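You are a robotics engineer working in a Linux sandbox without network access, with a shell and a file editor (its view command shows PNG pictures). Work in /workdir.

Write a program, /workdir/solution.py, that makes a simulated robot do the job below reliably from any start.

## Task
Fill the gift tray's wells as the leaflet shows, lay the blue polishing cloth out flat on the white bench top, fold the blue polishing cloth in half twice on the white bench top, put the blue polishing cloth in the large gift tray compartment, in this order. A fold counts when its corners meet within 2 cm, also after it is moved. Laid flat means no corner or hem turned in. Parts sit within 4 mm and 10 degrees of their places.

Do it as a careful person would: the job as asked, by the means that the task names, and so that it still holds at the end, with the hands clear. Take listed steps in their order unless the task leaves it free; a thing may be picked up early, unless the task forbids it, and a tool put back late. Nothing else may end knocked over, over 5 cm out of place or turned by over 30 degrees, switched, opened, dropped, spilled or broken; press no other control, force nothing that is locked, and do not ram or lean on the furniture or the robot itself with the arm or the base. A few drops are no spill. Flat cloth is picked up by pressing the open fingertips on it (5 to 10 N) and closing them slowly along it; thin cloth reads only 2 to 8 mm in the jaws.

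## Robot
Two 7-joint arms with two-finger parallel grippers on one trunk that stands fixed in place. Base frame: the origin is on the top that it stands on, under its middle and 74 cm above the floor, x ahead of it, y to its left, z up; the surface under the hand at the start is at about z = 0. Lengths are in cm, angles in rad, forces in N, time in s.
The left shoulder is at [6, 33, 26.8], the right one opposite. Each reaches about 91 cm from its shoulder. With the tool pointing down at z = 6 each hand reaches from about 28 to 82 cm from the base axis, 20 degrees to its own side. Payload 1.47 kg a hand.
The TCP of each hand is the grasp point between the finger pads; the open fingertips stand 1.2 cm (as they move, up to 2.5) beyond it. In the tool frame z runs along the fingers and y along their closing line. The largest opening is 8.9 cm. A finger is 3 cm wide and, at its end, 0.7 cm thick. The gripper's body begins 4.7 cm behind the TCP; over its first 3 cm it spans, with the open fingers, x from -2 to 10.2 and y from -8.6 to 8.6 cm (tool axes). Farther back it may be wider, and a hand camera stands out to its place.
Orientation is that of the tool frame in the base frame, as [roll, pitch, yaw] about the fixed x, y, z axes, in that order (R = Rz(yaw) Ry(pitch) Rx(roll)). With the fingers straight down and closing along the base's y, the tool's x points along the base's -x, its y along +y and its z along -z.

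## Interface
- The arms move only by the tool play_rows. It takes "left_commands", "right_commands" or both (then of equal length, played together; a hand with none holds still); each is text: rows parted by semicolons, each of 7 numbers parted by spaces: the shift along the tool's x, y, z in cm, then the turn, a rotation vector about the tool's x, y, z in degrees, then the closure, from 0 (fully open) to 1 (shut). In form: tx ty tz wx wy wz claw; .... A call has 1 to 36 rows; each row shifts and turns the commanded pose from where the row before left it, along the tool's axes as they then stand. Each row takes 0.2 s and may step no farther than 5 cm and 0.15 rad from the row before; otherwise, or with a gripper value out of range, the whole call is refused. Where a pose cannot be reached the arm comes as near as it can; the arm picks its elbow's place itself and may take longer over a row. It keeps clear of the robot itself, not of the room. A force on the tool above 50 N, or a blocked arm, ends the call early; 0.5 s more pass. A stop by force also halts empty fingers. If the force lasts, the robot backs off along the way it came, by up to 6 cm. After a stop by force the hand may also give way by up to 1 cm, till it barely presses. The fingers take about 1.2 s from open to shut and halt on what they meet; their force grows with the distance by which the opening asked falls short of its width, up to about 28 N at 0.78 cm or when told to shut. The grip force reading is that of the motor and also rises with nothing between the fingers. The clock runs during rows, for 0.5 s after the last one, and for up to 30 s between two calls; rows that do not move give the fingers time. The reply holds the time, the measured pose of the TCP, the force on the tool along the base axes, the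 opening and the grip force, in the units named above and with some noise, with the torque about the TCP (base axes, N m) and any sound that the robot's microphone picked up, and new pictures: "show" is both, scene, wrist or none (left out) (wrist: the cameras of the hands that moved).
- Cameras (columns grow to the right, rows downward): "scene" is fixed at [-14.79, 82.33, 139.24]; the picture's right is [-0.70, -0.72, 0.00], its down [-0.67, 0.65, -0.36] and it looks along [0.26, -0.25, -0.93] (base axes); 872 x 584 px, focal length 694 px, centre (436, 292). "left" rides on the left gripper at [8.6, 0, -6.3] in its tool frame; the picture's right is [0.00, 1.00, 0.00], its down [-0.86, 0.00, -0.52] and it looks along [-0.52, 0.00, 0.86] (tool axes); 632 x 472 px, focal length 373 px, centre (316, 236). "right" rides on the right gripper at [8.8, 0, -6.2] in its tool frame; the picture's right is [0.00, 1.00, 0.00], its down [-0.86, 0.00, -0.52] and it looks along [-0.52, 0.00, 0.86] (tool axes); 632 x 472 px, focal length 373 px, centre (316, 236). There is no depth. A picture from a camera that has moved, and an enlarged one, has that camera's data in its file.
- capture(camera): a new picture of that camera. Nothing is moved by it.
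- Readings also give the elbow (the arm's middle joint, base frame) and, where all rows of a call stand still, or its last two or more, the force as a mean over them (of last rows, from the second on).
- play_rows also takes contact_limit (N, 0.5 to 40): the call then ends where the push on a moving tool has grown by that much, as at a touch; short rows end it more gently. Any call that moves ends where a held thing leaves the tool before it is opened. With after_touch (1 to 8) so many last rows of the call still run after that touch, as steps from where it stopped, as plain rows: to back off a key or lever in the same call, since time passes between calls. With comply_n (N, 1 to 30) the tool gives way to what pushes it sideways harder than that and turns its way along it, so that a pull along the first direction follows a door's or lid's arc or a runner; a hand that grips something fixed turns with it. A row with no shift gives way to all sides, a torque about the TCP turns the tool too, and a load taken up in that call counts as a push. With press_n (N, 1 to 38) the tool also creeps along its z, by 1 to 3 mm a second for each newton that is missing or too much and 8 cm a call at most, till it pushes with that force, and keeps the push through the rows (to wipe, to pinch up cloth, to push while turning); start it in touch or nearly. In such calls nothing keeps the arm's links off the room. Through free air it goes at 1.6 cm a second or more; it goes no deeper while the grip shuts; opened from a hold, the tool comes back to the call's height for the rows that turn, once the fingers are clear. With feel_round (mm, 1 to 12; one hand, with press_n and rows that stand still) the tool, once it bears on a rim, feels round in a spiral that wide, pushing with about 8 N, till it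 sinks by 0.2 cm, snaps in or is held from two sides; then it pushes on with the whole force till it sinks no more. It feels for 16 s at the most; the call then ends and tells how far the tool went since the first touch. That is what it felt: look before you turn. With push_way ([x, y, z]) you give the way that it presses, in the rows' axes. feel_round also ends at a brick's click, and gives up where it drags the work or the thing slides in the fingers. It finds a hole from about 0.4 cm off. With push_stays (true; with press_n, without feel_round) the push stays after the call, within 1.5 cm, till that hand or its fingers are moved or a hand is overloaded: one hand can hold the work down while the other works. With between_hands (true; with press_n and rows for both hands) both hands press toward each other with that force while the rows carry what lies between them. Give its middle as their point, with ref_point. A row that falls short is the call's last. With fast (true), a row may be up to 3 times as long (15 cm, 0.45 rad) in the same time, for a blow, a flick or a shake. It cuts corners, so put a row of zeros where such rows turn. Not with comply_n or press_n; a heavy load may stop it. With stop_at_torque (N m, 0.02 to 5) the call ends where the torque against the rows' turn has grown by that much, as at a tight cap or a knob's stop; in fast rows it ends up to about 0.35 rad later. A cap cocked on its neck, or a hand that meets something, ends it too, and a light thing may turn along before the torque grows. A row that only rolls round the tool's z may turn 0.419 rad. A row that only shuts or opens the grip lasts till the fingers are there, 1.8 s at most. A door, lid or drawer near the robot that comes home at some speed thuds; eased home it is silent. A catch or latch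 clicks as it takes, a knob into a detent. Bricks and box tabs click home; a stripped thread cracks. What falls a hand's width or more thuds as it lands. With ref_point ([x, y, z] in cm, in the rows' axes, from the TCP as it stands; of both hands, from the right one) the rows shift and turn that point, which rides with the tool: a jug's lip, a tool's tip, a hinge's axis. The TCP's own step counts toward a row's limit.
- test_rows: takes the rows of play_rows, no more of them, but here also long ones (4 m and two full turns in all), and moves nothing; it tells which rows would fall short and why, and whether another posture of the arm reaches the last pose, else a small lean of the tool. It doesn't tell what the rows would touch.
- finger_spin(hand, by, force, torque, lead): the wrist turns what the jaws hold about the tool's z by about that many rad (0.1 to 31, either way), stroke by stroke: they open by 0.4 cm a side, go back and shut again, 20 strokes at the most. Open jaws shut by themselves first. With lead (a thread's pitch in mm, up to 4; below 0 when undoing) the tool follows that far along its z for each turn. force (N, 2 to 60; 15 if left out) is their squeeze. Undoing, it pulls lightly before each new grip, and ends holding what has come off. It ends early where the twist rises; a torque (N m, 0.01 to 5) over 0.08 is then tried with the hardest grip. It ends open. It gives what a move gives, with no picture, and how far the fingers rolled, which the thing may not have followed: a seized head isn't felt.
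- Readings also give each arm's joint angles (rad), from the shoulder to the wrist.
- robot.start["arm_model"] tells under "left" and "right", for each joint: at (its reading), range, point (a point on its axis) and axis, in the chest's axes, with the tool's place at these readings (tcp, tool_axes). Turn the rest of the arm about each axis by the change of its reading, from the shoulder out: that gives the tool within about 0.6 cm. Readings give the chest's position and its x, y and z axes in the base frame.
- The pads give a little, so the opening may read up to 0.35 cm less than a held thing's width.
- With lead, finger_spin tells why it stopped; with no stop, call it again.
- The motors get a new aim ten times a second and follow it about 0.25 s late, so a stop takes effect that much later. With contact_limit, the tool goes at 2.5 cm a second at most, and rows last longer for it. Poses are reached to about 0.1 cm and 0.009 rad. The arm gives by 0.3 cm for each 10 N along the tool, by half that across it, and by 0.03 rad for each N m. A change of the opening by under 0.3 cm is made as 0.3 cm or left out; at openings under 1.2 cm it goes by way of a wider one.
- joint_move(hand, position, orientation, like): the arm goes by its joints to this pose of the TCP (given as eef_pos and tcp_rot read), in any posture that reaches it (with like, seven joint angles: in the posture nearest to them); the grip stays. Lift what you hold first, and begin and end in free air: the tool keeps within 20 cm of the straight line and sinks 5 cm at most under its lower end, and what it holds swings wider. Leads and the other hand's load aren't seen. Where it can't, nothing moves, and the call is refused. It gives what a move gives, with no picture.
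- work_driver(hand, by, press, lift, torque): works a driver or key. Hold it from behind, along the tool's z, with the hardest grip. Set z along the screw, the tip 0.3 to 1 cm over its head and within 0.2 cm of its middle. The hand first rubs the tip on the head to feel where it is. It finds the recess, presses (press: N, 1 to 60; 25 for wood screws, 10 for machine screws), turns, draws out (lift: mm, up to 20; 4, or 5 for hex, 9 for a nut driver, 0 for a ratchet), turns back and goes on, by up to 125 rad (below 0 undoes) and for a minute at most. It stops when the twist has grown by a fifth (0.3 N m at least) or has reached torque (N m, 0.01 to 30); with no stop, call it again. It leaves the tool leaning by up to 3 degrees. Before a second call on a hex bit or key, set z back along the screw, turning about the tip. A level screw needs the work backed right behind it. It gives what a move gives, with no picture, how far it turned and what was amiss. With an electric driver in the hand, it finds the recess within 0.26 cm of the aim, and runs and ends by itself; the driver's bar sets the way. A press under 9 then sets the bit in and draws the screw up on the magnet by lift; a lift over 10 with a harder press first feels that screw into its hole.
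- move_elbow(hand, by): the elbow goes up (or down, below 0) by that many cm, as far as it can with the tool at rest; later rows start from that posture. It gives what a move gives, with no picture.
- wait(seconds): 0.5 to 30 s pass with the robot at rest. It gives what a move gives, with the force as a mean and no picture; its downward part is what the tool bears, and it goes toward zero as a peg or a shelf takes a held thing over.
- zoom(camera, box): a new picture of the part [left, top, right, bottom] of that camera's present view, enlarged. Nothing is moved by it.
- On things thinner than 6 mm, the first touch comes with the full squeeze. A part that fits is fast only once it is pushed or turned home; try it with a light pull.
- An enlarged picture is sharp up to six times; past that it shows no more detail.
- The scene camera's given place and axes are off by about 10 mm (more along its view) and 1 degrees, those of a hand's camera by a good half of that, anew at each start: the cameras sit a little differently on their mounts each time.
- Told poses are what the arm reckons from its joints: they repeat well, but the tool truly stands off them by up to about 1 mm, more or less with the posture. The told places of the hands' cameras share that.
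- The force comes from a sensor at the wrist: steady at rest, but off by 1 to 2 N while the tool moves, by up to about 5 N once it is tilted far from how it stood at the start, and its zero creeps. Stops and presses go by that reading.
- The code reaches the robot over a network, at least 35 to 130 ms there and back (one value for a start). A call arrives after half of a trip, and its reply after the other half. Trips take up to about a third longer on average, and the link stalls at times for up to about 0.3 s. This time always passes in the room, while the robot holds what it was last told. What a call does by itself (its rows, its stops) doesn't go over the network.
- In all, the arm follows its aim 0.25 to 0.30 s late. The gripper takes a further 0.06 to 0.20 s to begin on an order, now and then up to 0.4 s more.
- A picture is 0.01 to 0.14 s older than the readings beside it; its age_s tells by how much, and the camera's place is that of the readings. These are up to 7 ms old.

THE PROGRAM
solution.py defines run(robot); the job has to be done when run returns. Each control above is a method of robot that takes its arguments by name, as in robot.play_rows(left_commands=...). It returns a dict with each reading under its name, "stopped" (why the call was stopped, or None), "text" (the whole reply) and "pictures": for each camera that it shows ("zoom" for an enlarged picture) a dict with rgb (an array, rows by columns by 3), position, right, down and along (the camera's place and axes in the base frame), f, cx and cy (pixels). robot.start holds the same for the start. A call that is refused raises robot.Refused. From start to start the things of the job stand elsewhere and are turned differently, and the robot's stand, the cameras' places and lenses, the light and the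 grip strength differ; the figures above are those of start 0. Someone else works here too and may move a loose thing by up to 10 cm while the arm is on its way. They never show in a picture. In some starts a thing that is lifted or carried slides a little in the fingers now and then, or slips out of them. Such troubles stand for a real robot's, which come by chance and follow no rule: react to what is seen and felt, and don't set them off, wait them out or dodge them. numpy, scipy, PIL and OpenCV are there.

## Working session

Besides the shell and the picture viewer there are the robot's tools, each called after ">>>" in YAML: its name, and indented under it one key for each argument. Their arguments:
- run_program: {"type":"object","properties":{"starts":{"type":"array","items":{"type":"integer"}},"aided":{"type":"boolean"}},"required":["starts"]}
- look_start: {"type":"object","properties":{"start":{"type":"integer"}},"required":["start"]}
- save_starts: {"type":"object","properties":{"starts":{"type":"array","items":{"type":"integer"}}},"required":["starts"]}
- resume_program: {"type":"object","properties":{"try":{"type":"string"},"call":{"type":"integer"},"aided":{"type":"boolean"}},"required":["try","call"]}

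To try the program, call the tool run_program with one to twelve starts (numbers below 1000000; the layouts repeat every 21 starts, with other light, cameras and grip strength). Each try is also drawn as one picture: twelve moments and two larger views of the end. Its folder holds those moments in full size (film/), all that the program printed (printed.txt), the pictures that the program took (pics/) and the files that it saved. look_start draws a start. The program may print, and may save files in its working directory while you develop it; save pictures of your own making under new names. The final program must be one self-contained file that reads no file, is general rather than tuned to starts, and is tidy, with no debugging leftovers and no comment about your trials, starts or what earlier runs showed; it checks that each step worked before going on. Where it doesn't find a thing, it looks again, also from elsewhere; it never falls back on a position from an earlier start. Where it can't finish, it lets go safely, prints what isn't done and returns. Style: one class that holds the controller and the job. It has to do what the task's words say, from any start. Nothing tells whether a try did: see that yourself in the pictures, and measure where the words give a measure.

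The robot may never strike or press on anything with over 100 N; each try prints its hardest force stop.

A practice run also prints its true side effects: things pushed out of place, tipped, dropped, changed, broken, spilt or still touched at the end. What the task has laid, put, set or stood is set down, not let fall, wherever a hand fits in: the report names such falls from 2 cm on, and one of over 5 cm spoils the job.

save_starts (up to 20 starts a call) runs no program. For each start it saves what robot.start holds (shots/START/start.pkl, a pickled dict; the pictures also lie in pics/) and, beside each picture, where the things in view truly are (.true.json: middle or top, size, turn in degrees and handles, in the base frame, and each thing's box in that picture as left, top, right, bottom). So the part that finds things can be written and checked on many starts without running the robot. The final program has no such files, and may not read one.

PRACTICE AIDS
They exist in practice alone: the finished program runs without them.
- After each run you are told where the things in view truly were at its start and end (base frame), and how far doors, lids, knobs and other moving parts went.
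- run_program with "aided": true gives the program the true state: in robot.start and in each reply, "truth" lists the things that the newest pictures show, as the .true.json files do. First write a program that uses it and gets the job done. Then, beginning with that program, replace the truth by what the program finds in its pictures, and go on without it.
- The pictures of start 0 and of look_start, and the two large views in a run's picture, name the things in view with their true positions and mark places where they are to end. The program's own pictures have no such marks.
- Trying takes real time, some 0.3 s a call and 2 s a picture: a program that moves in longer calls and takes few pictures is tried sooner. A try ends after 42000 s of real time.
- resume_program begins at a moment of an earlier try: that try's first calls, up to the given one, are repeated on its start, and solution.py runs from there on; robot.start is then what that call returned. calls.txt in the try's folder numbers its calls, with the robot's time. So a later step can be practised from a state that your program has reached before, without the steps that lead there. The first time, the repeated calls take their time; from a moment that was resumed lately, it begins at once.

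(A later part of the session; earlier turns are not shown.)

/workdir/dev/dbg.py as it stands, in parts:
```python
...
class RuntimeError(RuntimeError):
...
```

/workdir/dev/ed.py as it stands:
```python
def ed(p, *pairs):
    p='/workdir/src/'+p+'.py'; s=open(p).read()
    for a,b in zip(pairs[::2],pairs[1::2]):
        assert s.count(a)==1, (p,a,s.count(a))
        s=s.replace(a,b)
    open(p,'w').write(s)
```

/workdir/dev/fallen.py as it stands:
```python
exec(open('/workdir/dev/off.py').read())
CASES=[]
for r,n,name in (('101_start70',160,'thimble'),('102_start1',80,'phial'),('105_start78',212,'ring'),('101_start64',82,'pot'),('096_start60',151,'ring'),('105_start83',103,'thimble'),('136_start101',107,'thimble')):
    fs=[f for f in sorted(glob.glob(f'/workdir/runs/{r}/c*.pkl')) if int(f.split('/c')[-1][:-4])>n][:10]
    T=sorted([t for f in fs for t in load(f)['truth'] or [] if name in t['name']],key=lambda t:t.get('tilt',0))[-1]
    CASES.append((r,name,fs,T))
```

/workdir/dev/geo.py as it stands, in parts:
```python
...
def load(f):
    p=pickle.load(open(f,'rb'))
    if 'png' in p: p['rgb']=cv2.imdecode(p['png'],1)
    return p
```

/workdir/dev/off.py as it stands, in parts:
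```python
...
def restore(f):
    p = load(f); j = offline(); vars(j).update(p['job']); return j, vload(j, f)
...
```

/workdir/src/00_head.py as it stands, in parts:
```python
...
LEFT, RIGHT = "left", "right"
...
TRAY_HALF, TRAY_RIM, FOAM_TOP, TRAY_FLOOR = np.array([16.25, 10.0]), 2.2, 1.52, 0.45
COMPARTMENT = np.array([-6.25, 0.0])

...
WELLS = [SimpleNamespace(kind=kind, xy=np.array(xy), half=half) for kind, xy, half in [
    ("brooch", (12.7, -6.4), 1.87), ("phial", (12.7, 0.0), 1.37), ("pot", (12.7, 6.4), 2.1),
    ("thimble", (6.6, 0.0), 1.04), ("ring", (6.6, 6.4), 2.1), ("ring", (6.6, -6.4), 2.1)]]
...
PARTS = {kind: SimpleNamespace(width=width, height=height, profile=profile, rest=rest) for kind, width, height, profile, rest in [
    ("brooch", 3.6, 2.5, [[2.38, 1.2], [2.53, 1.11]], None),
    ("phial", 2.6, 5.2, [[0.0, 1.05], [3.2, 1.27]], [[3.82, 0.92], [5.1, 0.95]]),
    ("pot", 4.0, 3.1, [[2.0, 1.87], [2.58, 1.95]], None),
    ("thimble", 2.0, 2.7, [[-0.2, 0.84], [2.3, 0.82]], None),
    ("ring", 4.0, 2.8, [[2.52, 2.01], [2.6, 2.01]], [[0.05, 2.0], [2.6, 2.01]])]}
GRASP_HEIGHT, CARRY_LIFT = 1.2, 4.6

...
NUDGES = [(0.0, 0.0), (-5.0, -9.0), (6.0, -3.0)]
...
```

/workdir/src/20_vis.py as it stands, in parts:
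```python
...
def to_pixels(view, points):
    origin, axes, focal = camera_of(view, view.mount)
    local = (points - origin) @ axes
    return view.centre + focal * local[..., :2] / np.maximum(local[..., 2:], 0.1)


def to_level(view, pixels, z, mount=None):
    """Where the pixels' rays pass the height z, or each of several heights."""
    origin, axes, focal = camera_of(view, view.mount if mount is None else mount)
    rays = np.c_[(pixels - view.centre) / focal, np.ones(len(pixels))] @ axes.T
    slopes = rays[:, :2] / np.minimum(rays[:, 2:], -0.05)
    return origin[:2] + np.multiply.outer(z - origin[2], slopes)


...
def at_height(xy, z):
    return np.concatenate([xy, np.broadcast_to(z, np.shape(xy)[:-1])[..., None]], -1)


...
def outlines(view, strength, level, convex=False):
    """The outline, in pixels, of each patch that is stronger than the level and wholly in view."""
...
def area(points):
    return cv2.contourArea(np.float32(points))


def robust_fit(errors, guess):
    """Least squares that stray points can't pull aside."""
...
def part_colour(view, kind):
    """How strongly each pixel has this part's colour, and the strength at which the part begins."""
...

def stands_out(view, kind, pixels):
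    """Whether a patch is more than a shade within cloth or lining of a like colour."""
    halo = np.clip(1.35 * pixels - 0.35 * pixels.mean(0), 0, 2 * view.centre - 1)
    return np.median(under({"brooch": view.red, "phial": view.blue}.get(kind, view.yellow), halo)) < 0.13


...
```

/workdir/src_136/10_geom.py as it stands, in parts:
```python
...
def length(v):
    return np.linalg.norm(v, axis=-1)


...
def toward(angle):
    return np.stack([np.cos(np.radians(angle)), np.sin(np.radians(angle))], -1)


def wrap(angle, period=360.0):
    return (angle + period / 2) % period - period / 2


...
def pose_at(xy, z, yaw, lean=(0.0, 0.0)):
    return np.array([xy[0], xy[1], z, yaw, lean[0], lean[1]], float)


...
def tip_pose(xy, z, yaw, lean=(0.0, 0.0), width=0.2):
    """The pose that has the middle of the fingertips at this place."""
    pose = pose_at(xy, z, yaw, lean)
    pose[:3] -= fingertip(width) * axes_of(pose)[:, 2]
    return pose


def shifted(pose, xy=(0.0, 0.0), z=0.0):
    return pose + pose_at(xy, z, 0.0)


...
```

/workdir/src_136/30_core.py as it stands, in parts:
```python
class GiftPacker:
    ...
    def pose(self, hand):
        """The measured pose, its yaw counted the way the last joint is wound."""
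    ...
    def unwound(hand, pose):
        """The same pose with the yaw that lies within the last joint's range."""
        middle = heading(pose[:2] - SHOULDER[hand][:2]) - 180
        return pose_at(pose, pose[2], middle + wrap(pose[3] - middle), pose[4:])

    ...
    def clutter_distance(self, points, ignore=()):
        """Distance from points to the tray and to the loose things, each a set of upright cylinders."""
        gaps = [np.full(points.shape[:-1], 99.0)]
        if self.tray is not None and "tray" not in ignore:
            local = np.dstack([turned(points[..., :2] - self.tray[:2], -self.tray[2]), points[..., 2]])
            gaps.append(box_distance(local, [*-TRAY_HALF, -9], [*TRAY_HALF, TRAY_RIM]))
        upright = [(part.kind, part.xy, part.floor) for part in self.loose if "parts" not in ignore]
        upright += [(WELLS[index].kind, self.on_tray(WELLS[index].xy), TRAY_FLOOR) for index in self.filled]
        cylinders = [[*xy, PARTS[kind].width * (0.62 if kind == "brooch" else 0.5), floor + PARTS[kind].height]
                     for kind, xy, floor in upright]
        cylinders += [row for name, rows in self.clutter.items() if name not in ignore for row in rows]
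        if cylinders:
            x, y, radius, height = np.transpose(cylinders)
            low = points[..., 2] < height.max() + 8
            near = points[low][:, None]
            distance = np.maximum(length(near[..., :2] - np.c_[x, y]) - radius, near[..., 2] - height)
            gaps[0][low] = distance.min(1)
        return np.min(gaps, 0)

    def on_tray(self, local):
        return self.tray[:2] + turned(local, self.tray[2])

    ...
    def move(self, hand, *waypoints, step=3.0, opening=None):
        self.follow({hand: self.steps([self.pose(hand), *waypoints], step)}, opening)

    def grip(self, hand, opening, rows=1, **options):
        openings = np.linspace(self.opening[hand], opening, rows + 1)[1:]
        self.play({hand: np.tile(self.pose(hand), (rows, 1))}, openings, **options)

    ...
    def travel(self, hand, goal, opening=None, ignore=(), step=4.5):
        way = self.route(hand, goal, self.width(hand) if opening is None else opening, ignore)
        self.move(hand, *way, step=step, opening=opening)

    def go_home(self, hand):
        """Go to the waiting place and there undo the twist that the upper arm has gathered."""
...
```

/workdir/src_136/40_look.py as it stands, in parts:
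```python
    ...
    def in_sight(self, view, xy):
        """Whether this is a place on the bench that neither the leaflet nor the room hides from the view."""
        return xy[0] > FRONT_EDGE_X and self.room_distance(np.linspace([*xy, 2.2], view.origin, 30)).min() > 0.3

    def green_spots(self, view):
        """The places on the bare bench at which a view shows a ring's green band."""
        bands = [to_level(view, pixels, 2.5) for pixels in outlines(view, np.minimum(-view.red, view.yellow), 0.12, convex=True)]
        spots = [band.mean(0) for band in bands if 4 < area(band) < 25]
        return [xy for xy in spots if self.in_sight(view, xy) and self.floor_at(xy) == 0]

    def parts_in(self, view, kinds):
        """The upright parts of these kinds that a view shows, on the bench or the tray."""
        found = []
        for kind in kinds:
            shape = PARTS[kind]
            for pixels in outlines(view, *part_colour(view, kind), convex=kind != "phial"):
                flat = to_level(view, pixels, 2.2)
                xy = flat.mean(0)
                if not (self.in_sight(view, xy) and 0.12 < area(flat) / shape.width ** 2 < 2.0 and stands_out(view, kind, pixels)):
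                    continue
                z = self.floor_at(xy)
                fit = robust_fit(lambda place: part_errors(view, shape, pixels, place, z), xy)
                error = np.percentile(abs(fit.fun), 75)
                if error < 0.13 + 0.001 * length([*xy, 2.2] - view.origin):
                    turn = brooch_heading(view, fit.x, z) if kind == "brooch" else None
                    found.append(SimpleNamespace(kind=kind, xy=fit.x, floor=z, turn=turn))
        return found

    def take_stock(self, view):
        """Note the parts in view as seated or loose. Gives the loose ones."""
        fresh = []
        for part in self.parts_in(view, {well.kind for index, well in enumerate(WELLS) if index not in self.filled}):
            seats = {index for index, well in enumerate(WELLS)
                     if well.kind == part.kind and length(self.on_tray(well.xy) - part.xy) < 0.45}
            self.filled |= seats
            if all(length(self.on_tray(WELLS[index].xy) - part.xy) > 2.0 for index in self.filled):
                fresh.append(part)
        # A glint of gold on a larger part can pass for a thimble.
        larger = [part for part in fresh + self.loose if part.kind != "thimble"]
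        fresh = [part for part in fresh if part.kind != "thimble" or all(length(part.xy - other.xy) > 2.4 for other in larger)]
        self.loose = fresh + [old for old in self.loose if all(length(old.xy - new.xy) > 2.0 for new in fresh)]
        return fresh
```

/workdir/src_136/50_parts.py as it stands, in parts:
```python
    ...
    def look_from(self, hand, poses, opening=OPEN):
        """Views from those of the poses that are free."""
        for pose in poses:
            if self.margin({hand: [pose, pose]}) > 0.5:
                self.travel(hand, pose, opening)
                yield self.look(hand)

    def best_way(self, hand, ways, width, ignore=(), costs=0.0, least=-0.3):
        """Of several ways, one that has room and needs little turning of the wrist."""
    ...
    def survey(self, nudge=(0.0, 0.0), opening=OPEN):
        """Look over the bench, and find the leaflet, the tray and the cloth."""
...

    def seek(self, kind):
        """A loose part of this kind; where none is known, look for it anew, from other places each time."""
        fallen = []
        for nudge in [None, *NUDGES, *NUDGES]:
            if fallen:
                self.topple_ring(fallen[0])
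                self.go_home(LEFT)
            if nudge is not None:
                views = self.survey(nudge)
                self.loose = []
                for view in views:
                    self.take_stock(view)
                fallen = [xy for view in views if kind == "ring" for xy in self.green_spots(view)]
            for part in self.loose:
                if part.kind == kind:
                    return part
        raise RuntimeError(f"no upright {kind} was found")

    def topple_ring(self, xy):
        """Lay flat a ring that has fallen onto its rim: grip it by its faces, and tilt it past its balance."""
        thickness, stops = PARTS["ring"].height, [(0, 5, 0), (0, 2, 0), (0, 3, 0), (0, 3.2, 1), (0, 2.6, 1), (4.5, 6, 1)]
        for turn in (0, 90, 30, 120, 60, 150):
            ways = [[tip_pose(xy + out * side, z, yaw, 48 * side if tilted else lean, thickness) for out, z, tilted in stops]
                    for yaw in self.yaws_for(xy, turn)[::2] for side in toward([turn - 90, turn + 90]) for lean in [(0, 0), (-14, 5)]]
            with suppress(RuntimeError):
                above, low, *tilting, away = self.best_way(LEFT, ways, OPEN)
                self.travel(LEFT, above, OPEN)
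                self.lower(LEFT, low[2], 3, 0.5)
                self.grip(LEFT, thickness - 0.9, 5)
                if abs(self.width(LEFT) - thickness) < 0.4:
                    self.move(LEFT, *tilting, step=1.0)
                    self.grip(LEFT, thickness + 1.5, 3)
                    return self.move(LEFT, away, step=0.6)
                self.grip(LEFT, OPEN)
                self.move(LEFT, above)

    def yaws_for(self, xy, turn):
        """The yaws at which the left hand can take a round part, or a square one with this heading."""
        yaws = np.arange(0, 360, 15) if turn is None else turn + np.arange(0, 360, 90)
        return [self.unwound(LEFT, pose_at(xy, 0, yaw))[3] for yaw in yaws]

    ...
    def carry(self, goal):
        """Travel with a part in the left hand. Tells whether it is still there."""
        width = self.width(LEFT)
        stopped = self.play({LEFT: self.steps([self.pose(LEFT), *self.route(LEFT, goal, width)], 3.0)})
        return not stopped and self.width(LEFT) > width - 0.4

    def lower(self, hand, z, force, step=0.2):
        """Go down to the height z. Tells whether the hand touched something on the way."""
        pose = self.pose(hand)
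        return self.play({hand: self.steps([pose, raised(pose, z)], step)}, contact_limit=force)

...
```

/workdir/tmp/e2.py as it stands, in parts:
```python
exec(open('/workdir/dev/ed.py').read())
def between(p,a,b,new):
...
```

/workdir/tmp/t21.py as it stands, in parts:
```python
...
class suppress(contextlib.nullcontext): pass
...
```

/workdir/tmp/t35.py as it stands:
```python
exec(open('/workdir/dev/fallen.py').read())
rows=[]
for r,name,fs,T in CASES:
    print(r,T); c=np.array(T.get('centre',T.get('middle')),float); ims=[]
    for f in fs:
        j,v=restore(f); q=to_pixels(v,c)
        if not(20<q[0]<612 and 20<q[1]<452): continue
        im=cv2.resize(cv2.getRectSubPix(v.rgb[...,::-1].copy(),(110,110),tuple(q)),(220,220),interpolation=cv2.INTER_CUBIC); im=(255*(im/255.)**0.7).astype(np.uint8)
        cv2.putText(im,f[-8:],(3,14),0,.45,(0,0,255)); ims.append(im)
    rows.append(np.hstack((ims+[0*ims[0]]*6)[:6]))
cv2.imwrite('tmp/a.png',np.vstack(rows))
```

View /workdir/tmp/a.png

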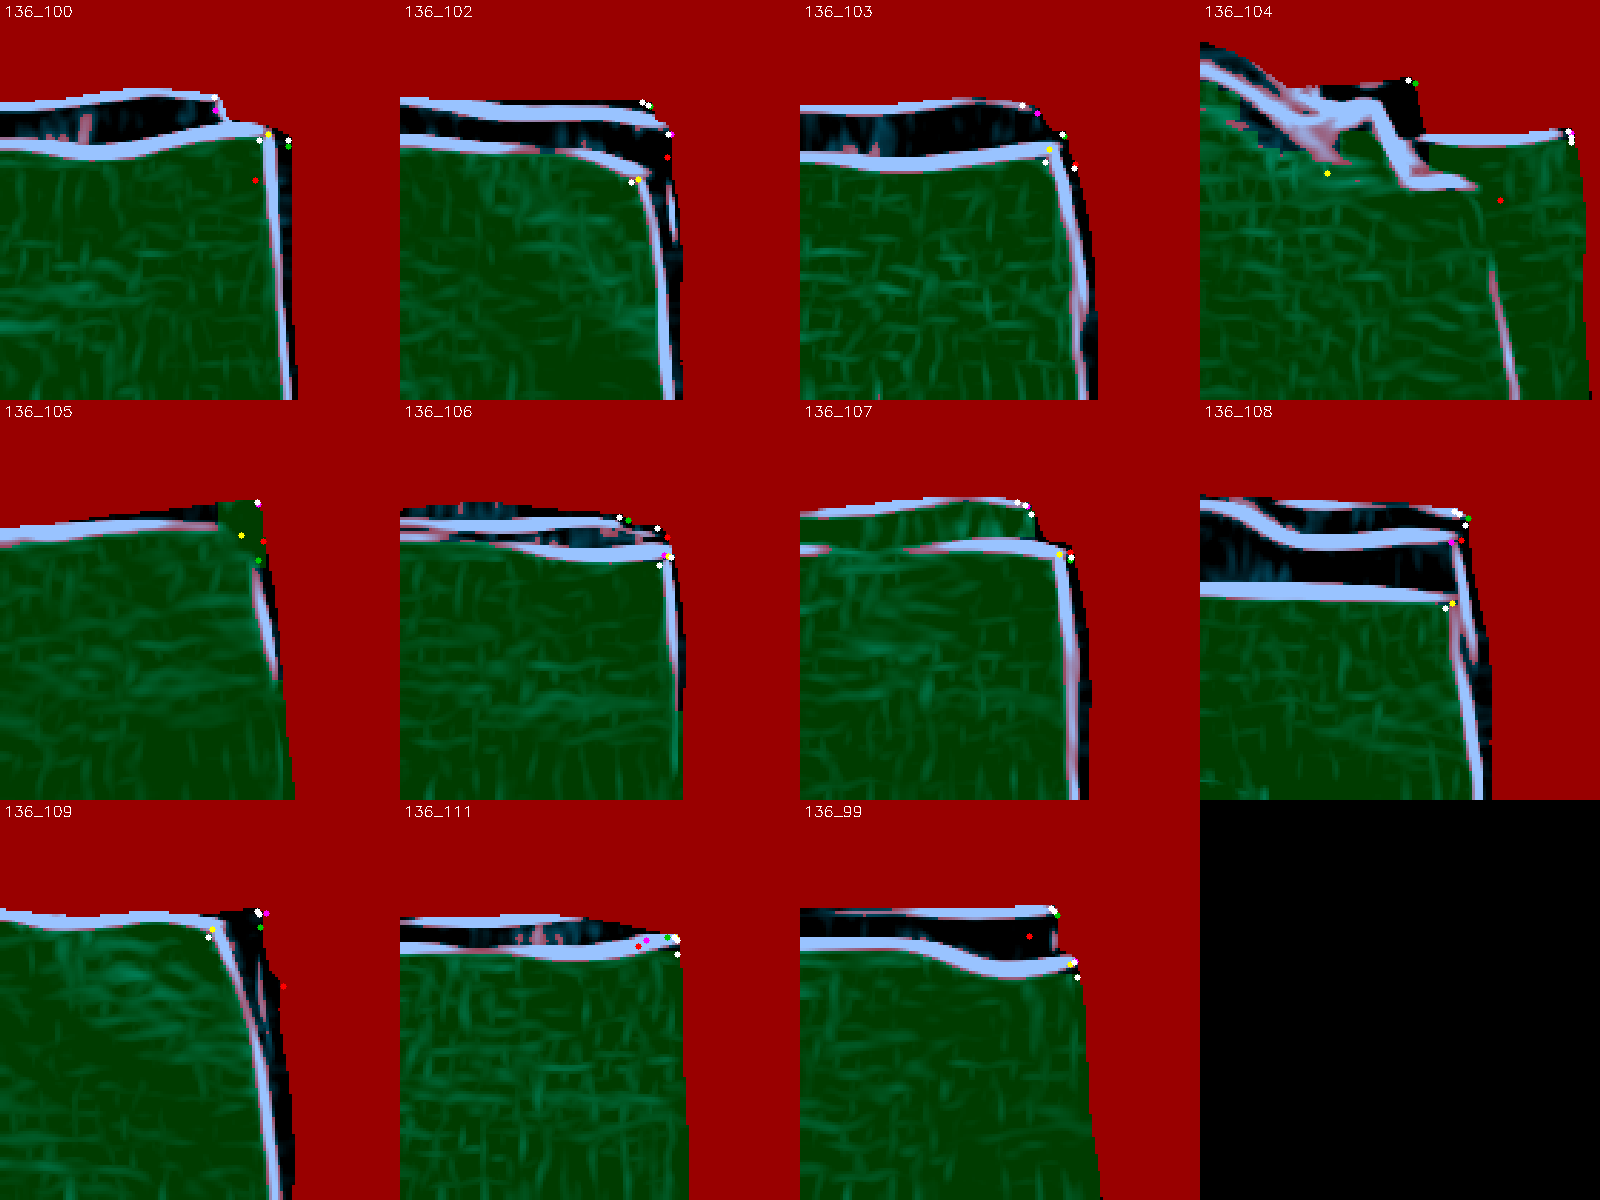

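```bash
cd /workdir; ls runs/136_start101 | grep -v "^c[0-9]"; grep -il thimble runs/136_start101/*.txt runs/136_start101/*.json 2>/dev/null; python3 - <<'E'
import glob,pickle
for f in sorted(glob.glob('/workdir/runs/136_start101/c*.pkl')):
    p=pickle.load(open(f,'rb'))
    for t in p['truth'] or []:
        if 'thimble' in t['name'] and f[-7:-4]>'095': print(f[-8:],t)
E
sed -n '76,88p' runs/136_start101/log.txt | cut -c1-200; ls runs/136_start101/film
```

```text
calls.txt
film
film.png
log.txt
pics
printed.txt
solution.py
runs/136_start101/log.txt
runs/136_start101/printed.txt
c097.pkl {'name': 'thimble', 'centre': [33.5, 24.6, 1.4], 'size': [2.0, 2.0, 2.7], 'yaw': -91.0, 'tilt': 0, 'foot_top_z': [0.0, 2.7]}
c103.pkl {'name': 'thimble', 'centre': [33.5, 24.5, 1.4], 'size': [2.0, 2.0, 2.7], 'yaw': -91.0, 'tilt': 0, 'foot_top_z': [0.0, 2.7]}
c110.pkl {'name': 'thimble', 'centre': [35.2, 23.0, 0.9], 'size': [2.0, 2.0, 2.7], 'yaw': -134.0, 'tilt': 94, 'foot_top_z': [-0.5, 2.4]}
c113.pkl {'name': 'thimble', 'centre': [35.2, 23.0, 0.9], 'size': [2.0, 2.0, 2.7], 'yaw': -134.0, 'tilt': 94, 'foot_top_z': [-0.5, 2.4]}
c116.pkl {'name': 'thimble', 'centre': [35.2, 23.0, 0.9], 'size': [2.0, 2.0, 2.7], 'yaw': -134.0, 'tilt': 94, 'foot_top_z': [-0.5, 2.4]}
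c119.pkl {'name': 'thimble', 'centre': [35.2, 23.0, 0.9], 'size': [2.0, 2.0, 2.7], 'yaw': -134.0, 'tilt': 94, 'foot_top_z': [-0.5, 2.4]}
c122.pkl {'name': 'thimble', 'centre': [35.2, 23.0, 0.9], 'size': [2.0, 2.0, 2.7], 'yaw': -134.0, 'tilt': 94, 'foot_top_z': [-0.5, 2.4]}
c125.pkl {'name': 'thimble', 'centre': [35.2, 23.0, 0.9], 'size': [2.0, 2.0, 2.7], 'yaw': -134.0, 'tilt': 94, 'foot_top_z': [-0.5, 2.4]}
c128.pkl {'name': 'thimble', 'centre': [35.2, 23.0, 0.9], 'size': [2.0, 2.0, 2.7], 'yaw': -134.0, 'tilt': 94, 'foot_top_z': [-0.5, 2.4]}
c131.pkl {'name': 'thimble', 'centre': [35.2, 23.0, 0.9], 'size': [2.0, 2.0, 2.7], 'yaw': -134.0, 'tilt': 94, 'foot_top_z': [-0.5, 2.4]}
c134.pkl {'name': 'thimble', 'centre': [35.2, 23.0, 0.9], 'size': [2.0, 2.0, 2.7], 'yaw': -134.0, 'tilt': 94, 'foot_top_z': [-0.5, 2.4]}
c137.pkl {'name': 'thimble', 'centre': [35.2, 23.0, 0.9], 'size': [2.0, 2.0, 2.7], 'yaw': -134.0, 'tilt': 94, 'foot_top_z': [-0.5, 2.4]}
c140.pkl {'name': 'thimble', 'centre': [35.2, 23.0, 0.9], 'size': [2.0, 2.0, 2.7], 'yaw': -134.0, 'tilt': 94, 'foot_top_z': [-0.5, 2.4]}
c143.pkl {'name': 'thimble', 'centre': [35.2, 23.0, 0.9], 'size': [2.0, 2.0, 2.7], 'yaw': -134.0, 'tilt': 94, 'foot_top_z': [-0.5, 2.4]}
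c146.pkl {'name': 'thimble', 'centre': [35.2, 23.0, 0.9], 'size': [2.0, 2.0, 2.7], 'yaw': -134.0, 'tilt': 94, 'foot_top_z': [-0.5, 2.4]}
c149.pkl {'name': 'thimble', 'centre': [35.2, 23.0, 0.9], 'size': [2.0, 2.0, 2.7], 'yaw': -134.0, 'tilt': 94, 'foot_top_z': [-0.5, 2.4]}
c152.pkl {'name': 'thimble', 'centre': [35.2, 23.0, 0.9], 'size': [2.0, 2.0, 2.7], 'yaw': -134.0, 'tilt': 94, 'foot_top_z': [-0.5, 2.4]}
c155.pkl {'name': 'thimble', 'centre': [35.2, 23.0, 0.9], 'size': [2.0, 2.0, 2.7], 'yaw': -134.0, 'tilt': 94, 'foot_top_z': [-0.5, 2.4]}
c158.pkl {'name': 'thimble', 'centre': [35.2, 23.0, 0.9], 'size': [2.0, 2.0, 2.7], 'yaw': -134.0, 'tilt': 94, 'foot_top_z': [-0.5, 2.4]}
c161.pkl {'name': 'thimble', 'centre': [35.2, 23.0, 0.9], 'size': [2.0, 2.0, 2.7], 'yaw': -134.0, 'tilt': 94, 'foot_top_z': [-0.5, 2.4]}
#95 [148s t=146] approach>travel>move l [  31.86   23.22    8.29 -135.31    0.23    0.1 ] z=8.29 F=[-0.3 -0.2  0.5] M=[ 2. -5.  0.] w=3.48,g=0.0 q3,7=0.7,0.8
#97 cap left work>fill_wells>pick_up>approach>look
#98 [151s t=148] fill_wells>pick_up>move l [  33.5    24.6     8.38 -134.79   -0.02   -0.15] z=8.38 F=[-0.6 -0.7  0.3] M=[ 10. -10.   0.] w=3.48,g=0.1 q3,7=0.7,0.8
#99 [152s t=151] work>fill_wells>pick_up l [  33.49   24.47    3.72 -135.31   -0.1    -0.23] z=3.72 F=[-0.6 -0.2  0.2] M=[ 3. -9.  1.] w=3.48,g=0.1 q3,7=0.8,0.8
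#100 [153s t=152] fill_wells>pick_up>move l [  33.56   24.54    3.85 -134.74    0.27    0.14] z=3.85 F=[-0.4 -0.5  0.2] M=[ 8. -7.  1.] w=3.48,g=0.1 q3,7=0.8,0.8
#101 [155s t=154] fill_wells>pick_up>grip l [  33.55   24.54    3.84 -134.74    0.27    0.14] z=3.84 F=[-0.3  0.   0.5] M=[ 0. -6.  0.] w=1.76,g=16.8 q3,7=0.8,0.8
#103 cap left work>fill_wells>pick_up>look
#104 [158s t=157] work>fill_wells>pick_up l [  33.4    24.61    8.29 -134.91   -0.06    0.06] z=8.29 F=[-0.6 -0.4  0.6] M=[ 7. -9.  1.] w=1.08,g=0.0 q3,7=0.7,0.8
    !! stopped in row 4 (left hand): the held thing left the tool; the commanded pose is now the measured one
#105 [159s t=158] fill_wells>pick_up>grip l [  33.41   24.61    8.28 -134.91   -0.06    0.06] z=8.28 F=[-0.5 -0.5  0.6] M=[ 7. -8.  0.] w=3.48,g=0.0 q3,7=0.7,0.8
#106 [160s t=159] fill_wells>pick_up>move l [  33.5    24.53    8.4  -134.91   -0.06    0.06] z=8.4 F=[-0.5 -0.7  0.5] M=[10. -8.  0.] w=3.48,g=0.1 q3,7=0.7,0.8
#107 [162s t=162] go_home>travel>move l [  32.12   57.94   24.02 -135.02    0.06   -0.06] z=24.02 F=[-0.6 -0.6  0.6] M=[  9. -10.   0.] w=3.48,g=0.1 q3,7=-0.0,0.0
#108 [165s t=167] look_from>travel>move l [ 21.95  70.05  32.05  -0.07 -22.23  -0.06] z=32.05 F=[-0.7 -0.5  0. ] M=[  7. -10.   3.] w=8.89,g=0.0 q3,7=-0.1,1.7
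00_0s.png
01_18s.png
02_38s.png
03_51s.png
04_71s.png
05_89s.png
06_107s.png
07_132s.png
08_159s.png
09_177s.png
10_212s.png
11_251s.png
```

```bash
cd /workdir; for r in 101_start70 102_start1 105_start78 101_start64 096_start60 105_start83; do echo $r $(ls runs/$r/c*.pkl | tail -12 | xargs -n1 basename); done; sed -i "s/>n\]\[:10\]/>n][:10]\n    if not [t for f in fs for t in load(f)['truth'] or [] if name in t['name']]: print('none',r); continue/" dev/fallen.py; python3 tmp/t35.py
```

```text
101_start70 c186.pkl c189.pkl c192.pkl c195.pkl c198.pkl c201.pkl c204.pkl c207.pkl c210.pkl c213.pkl c216.pkl c219.pkl
102_start1 c228.pkl c235.pkl c244.pkl c251.pkl c261.pkl c268.pkl c278.pkl c285.pkl c295.pkl c302.pkl c312.pkl c314.pkl
105_start78 c272.pkl c275.pkl c278.pkl c281.pkl c285.pkl c288.pkl c291.pkl c294.pkl c298.pkl c301.pkl c304.pkl c307.pkl
101_start64 c108.pkl c111.pkl c114.pkl c117.pkl c120.pkl c123.pkl c126.pkl c129.pkl c132.pkl c135.pkl c138.pkl c141.pkl
096_start60 c143.pkl c149.pkl c155.pkl c159.pkl c162.pkl c165.pkl c168.pkl c171.pkl c174.pkl c177.pkl c180.pkl c183.pkl
105_start83 c127.pkl c130.pkl c133.pkl c136.pkl c139.pkl c142.pkl c145.pkl c148.pkl c151.pkl c154.pkl c157.pkl c160.pkl
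none 101_start64
101_start70 {'name': 'thimble', 'centre': [28.4, 76.8, 2.6], 'size': [2.0, 2.0, 2.7], 'yaw': -131.0, 'tilt': 94, 'foot_top_z': [1.2, 4.1]}
102_start1 {'name': 'polish phial', 'centre': [31.4, 59.9, 1.3], 'size': [2.6, 2.6, 5.2], 'yaw': -132.0, 'tilt': 90, 'foot_top_z': [-0.5, 3.1]}
105_start78 {'name': 'napkin ring', 'centre': [21.1, 63.1, 3.3], 'size': [4.0, 3.8, 2.8], 'yaw': -114.0, 'tilt': 7, 'foot_top_z': [1.6, 5.1]}
096_start60 {'name': 'napkin ring', 'centre': [48.6, 33.9, 1.9], 'size': [4.0, 3.8, 2.8], 'yaw': 16.0, 'tilt': 90, 'foot_top_z': [-0.8, 4.6]}
105_start83 {'name': 'thimble', 'centre': [34.3, 38.0, 0.9], 'size': [2.0, 2.0, 2.7], 'yaw': -30.0, 'tilt': 94, 'foot_top_z': [-0.4, 2.2]}
136_start101 {'name': 'thimble', 'centre': [35.2, 23.0, 0.9], 'size': [2.0, 2.0, 2.7], 'yaw': -134.0, 'tilt': 94, 'foot_top_z': [-0.5, 2.4]}
```

View /workdir/tmp/a.png

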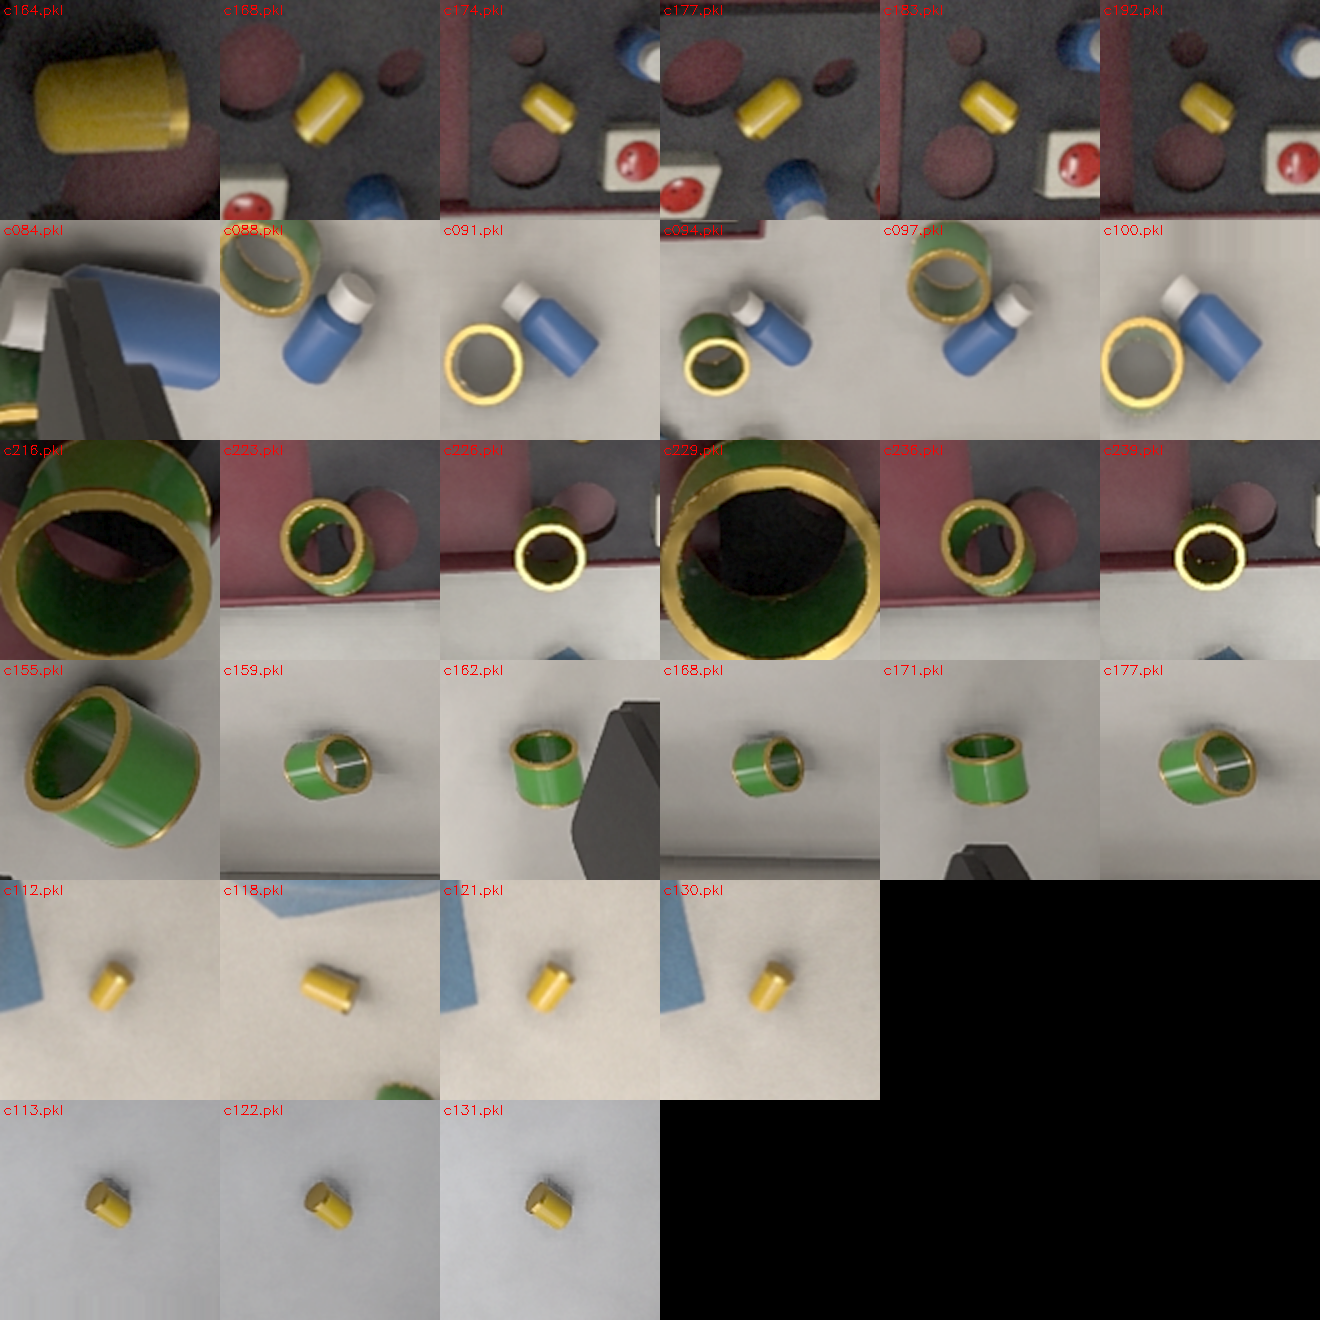

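```bash
cd /workdir; cat > tmp/e1.py <<'E'
exec(open('dev/ed.py').read())
s=open('src/50_parts.py').read()
a=s.index('    def seek(self'); b=s.index('    def yaws_for')
s=s[:a]+'''    def seek(self, kind):
        """An upright, loose part of this kind; where none is known, look for it anew, from other places each time."""
        strays = []
        for nudge in [None, *NUDGES, *NUDGES]:
            if strays:
                with suppress(RuntimeError):
                    self.stand_up(kind, *self.see_fallen(kind, self.random.choice(strays)))
                self.go_home(LEFT)
            if nudge is not None:
                views = self.survey(nudge)
                self.loose = []
                for view in views:
                    self.take_stock(view)
                strays = [xy for view in views for xy, _ in self.strays_in(view, kind)]
            for part in self.loose:
                if part.kind == kind:
                    return part
        raise RuntimeError(f"no upright {kind} was found")

    def see_fallen(self, kind, xy):
        """The middle, tilt and heading of a part that has fallen about here, from close views all round."""
        sightings = []
        for view in self.look_from(LEFT, [pose_at(xy, 13, yaw, (-8, 0)) for yaw in sorted(self.yaws_for(xy, 0))]):
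            sightings += [(view, pixels) for place, pixels in self.strays_in(view, kind) if length(place - xy) < 3.5]
        fit = fit_fallen(sightings, SILHOUETTES.get(kind, PARTS[kind].profile), xy) if len(sightings) > 1 else None
        if fit is None or np.median(abs(fit.fun)) > 0.15:
            raise RuntimeError(f"no fallen {kind} lies there")
        return fit.x[:3], *fit.x[3:]

    def stand_up(self, kind, middle, tilt, turn):
        """Grip a fallen part across its axis, and swing the wrist over to stand it in the empty compartment."""
        width, place = PARTS[kind].width, self.on_tray(COMPARTMENT)
        z = middle[2] - min(0.5, width / 2 - 0.95)
        turns = turn + (np.arange(0, 360, 30) if tilt < 15 else np.array([0, 16, -16]))
        grips = [(self.unwound(LEFT, pose_at(middle, 0, way + 180))[3], min(tilt, most)) for most in (28, 14) for way in turns]
        ways = [[tip_pose(middle, z + up, yaw, lean * toward(turn), width) for up in (CARRY_LIFT, 0.5)] for yaw, lean in grips]
        above, low = self.best_way(LEFT, ways, width + 1.6, ["tray"], 0.3 * np.linspace(0, 1, len(ways)), least=-0.8)
        self.travel(LEFT, above, width + 1.6)
        self.lower(LEFT, low[2] - 0.5, 3, 0.3)
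        self.grip(LEFT, width - 0.9, 3)
        try:
            self.move(LEFT, above, step=1.5)
            swing = min(tilt - length(above[4:]), 64)
            ways = [[tip_pose(place, z, yaw, swing * toward(yaw), width) for z in (7, 2)] for yaw in self.yaws_for(place, None)]
            above, low = self.best_way(LEFT, ways, width + 1.6, ["tray"])
            if self.width(LEFT) > width - 0.6 and self.carry(above):
                self.lower(LEFT, low[2] - 1.0, 2.5)
        finally:
            self.grip(LEFT, width + 1.6, 3)
            self.move(LEFT, shifted(self.pose(LEFT), z=5), step=1.5)

'''+s[b:]
open('src/50_parts.py','w').write(s)
s=open('src/40_look.py').read()
a=s.index('    def green_spots'); b=s.index('    def parts_in')
s=s[:a]+'''    def strays_in(self, view, kind):
        """The place and outline of each patch that has this part's colour and belongs to no upright part."""
        patches = outlines(view, *((view.yellow, 0.15) if kind == "ring" else part_colour(view, kind)), convex=True)
        uprights = [to_pixels(view, np.r_[xy, floor + 2.0]) for _, xy, floor in self.uprights()]
        for pixels in patches:
            flat = to_level(view, pixels, 2.0)
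            taken = any(cv2.pointPolygonTest(np.float32(pixels), point, False) > 0 for point in uprights)
            if (self.in_sight(view, flat.mean(0)) and 0.2 < area(flat) / PARTS[kind].width ** 2 < 2.5
                    and stands_out(view, kind, pixels) and not taken):
                yield flat.mean(0), pixels

'''+s[b:]
open('src/40_look.py','w').write(s)
ed('40_look','''            if all(length(self.on_tray(WELLS[index].xy) - part.xy) > 2.0 for index in self.filled):
''','''            if part.floor == 0 or (part.xy - self.tray[:2]) @ toward(self.tray[2]) < FOAM_FROM:
''')
ed('30_core','''        upright = [(part.kind, part.xy, part.floor) for part in self.loose if "parts" not in ignore]
        upright += [(WELLS[index].kind, self.on_tray(WELLS[index].xy), TRAY_FLOOR) for index in self.filled]
''','','for kind, xy, floor in upright]','for kind, xy, floor in self.uprights()]',
'''    def on_tray(self, local):''','''    def uprights(self):
        """The kind, place and floor of each part that is known to stand loose or in its well."""
        return ([(part.kind, part.xy, part.floor) for part in self.loose]
                + [(WELLS[index].kind, self.on_tray(WELLS[index].xy), TRAY_FLOOR) for index in self.filled])

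    def on_tray(self, local):''')
ed('00_head','COMPARTMENT = np.array([-6.25, 0.0])','COMPARTMENT, FOAM_FROM = np.array([-6.25, 0.0]), 3.2',
'GRASP_HEIGHT, CARRY','''SILHOUETTES = {"thimble": [[0.0, 1.0], [0.35, 1.0], [2.3, 0.83], [2.7, 0.55]],
               "phial": [[0.05, 1.27], [3.2, 1.3], [3.8, 0.8]],
               "ring": [[0.0, 2.0], [2.7, 2.0]]}
GRASP_HEIGHT, CARRY''')
ed('20_vis','''def stands_out(''','''def fit_fallen(sightings, silhouette, xy):
    """Fit a round part's [x, y, z, tilt, heading of its top] to its outlines in several views; it can't sink into the bench."""
    ways = toward(np.arange(0, 360, 15))
    body = np.vstack([at_height(radius * ways, z - 1.5) for z, radius in silhouette])

    def errors(x):
        points = x[:3] + Rotation.from_euler("yz", x[3:]).apply(body)
        gaps = [((to_pixels(view, points) @ ways.T).max(0) - (pixels @ ways.T).max(0)) * length(view.origin - x[:3]) / view.focal
                for view, pixels in sightings]
        return np.r_[np.ravel(gaps), min(x[2] - 0.8, 0)]

    fit = min((robust_fit(errors, np.r_[xy, 2.0, 1.4, turn]) for turn in range(6)), key=lambda fit: abs(fit.fun).sum())
    tilt, turn = wrap(np.degrees(fit.x[3:]))
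    fit.x[3:] = abs(tilt), turn + 180 * (tilt < 0)
    return fit


def stands_out(''')
E
python3 tmp/e1.py; grep -n '"parts"\|ignore' src/*.py | grep -v "def \|ignore)" | cut -c1-170; cat > tmp/t36.py <<'E'
exec(open('/workdir/dev/fallen.py').read())
import time
rows=[]
for r,name,fs,T in CASES:
    c=np.array(T['centre'],float); S=[]
    for f in fs:
        j,v=restore(f); j.loose=[p for p in j.loose if length(p.xy-c[:2])>1.5]; j.take_stock(v); j.loose=[p for p in j.loose if length(p.xy-c[:2])>1.5]
        st=list(j.strays_in(v,name)); S+=[(v,p) for xy,p in st if length(xy-c[:2])<3.5]
        far=[xy for xy,p in st if length(xy-c[:2])>3.5]
        if far: print('   false',f[-8:],far)
    t=time.time(); fit=fit_fallen(S[:3],SILHOUETTES[name],c[:2]+.5); print(r,len(S),c,T['tilt'],T['yaw'],fit.x,np.percentile(abs(fit.fun),[50,90]),'%.1fs'%(time.time()-t)); ims=[]
    for v,p in S[:6]:
        q=to_pixels(v,c); im=cv2.resize(cv2.getRectSubPix(v.rgb[...,::-1].copy(),(110,110),tuple(q-.5)),(220,220),interpolation=cv2.INTER_CUBIC); im=(255*(im/255.)**0.7).astype(np.uint8)
        for a in p: cv2.circle(im,tuple(((a-q+55)*2).astype(int)),0,(0,0,255))
        ax=Rotation.from_euler('yz',fit.x[3:],degrees=True).apply([0,0,1]); a,b=((to_pixels(v,np.array([fit.x[:3]-1.5*ax,fit.x[:3]+1.5*ax]))-q+55)*2).astype(int); cv2.arrowedLine(im,tuple(a),tuple(b),(255,0,255),1)
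        ims.append(im)
    rows.append(np.hstack((ims+[0*ims[0]]*6)[:4]))
cv2.imwrite('tmp/a.png',np.hstack([np.vstack(rows[:3]),np.vstack(rows[3:])]))
E
python3 tmp/t36.py
```

```text
src/30_core.py:74:        if self.tray is not None and "tray" not in ignore:
src/30_core.py:79:        cylinders += [row for name, rows in self.clutter.items() if name not in ignore for row in rows]
none 101_start64
   false c183.pkl [array([34.37, 50.05])]
101_start70 6 [28.4 76.8  2.6] 94 -131.0 [ 28.21  76.96   2.5   88.88 143.52] [0.05 0.16] 0.2s
   false c100.pkl [array([24.65, 37.04]), array([12.03, 47.9 ])]
   false c109.pkl [array([24.25, 37.06])]
102_start1 9 [31.4 59.9  1.3] 90 -132.0 [ 32.13  59.28   1.35  78.8  138.31] [0.03 0.31] 0.1s
105_start78 7 [21.1 63.1  3.3] 7 -114.0 [ 21.11  63.23   3.54  32.43 120.95] [0.07 0.24] 0.2s
096_start60 7 [48.6 33.9  1.9] 90 16.0 [ 48.55  34.03   1.76  90.63 107.41] [0.04 0.09] 0.2s
105_start83 4 [34.3 38.   0.9] 94 -30.0 [  34.24   37.62    0.4   127.48 -106.53] [0.06 0.35] 0.2s
136_start101 3 [35.2 23.   0.9] 94 -134.0 [ 35.51  22.75   0.65 107.89 -51.51] [0.03 0.1 ] 0.1s
```

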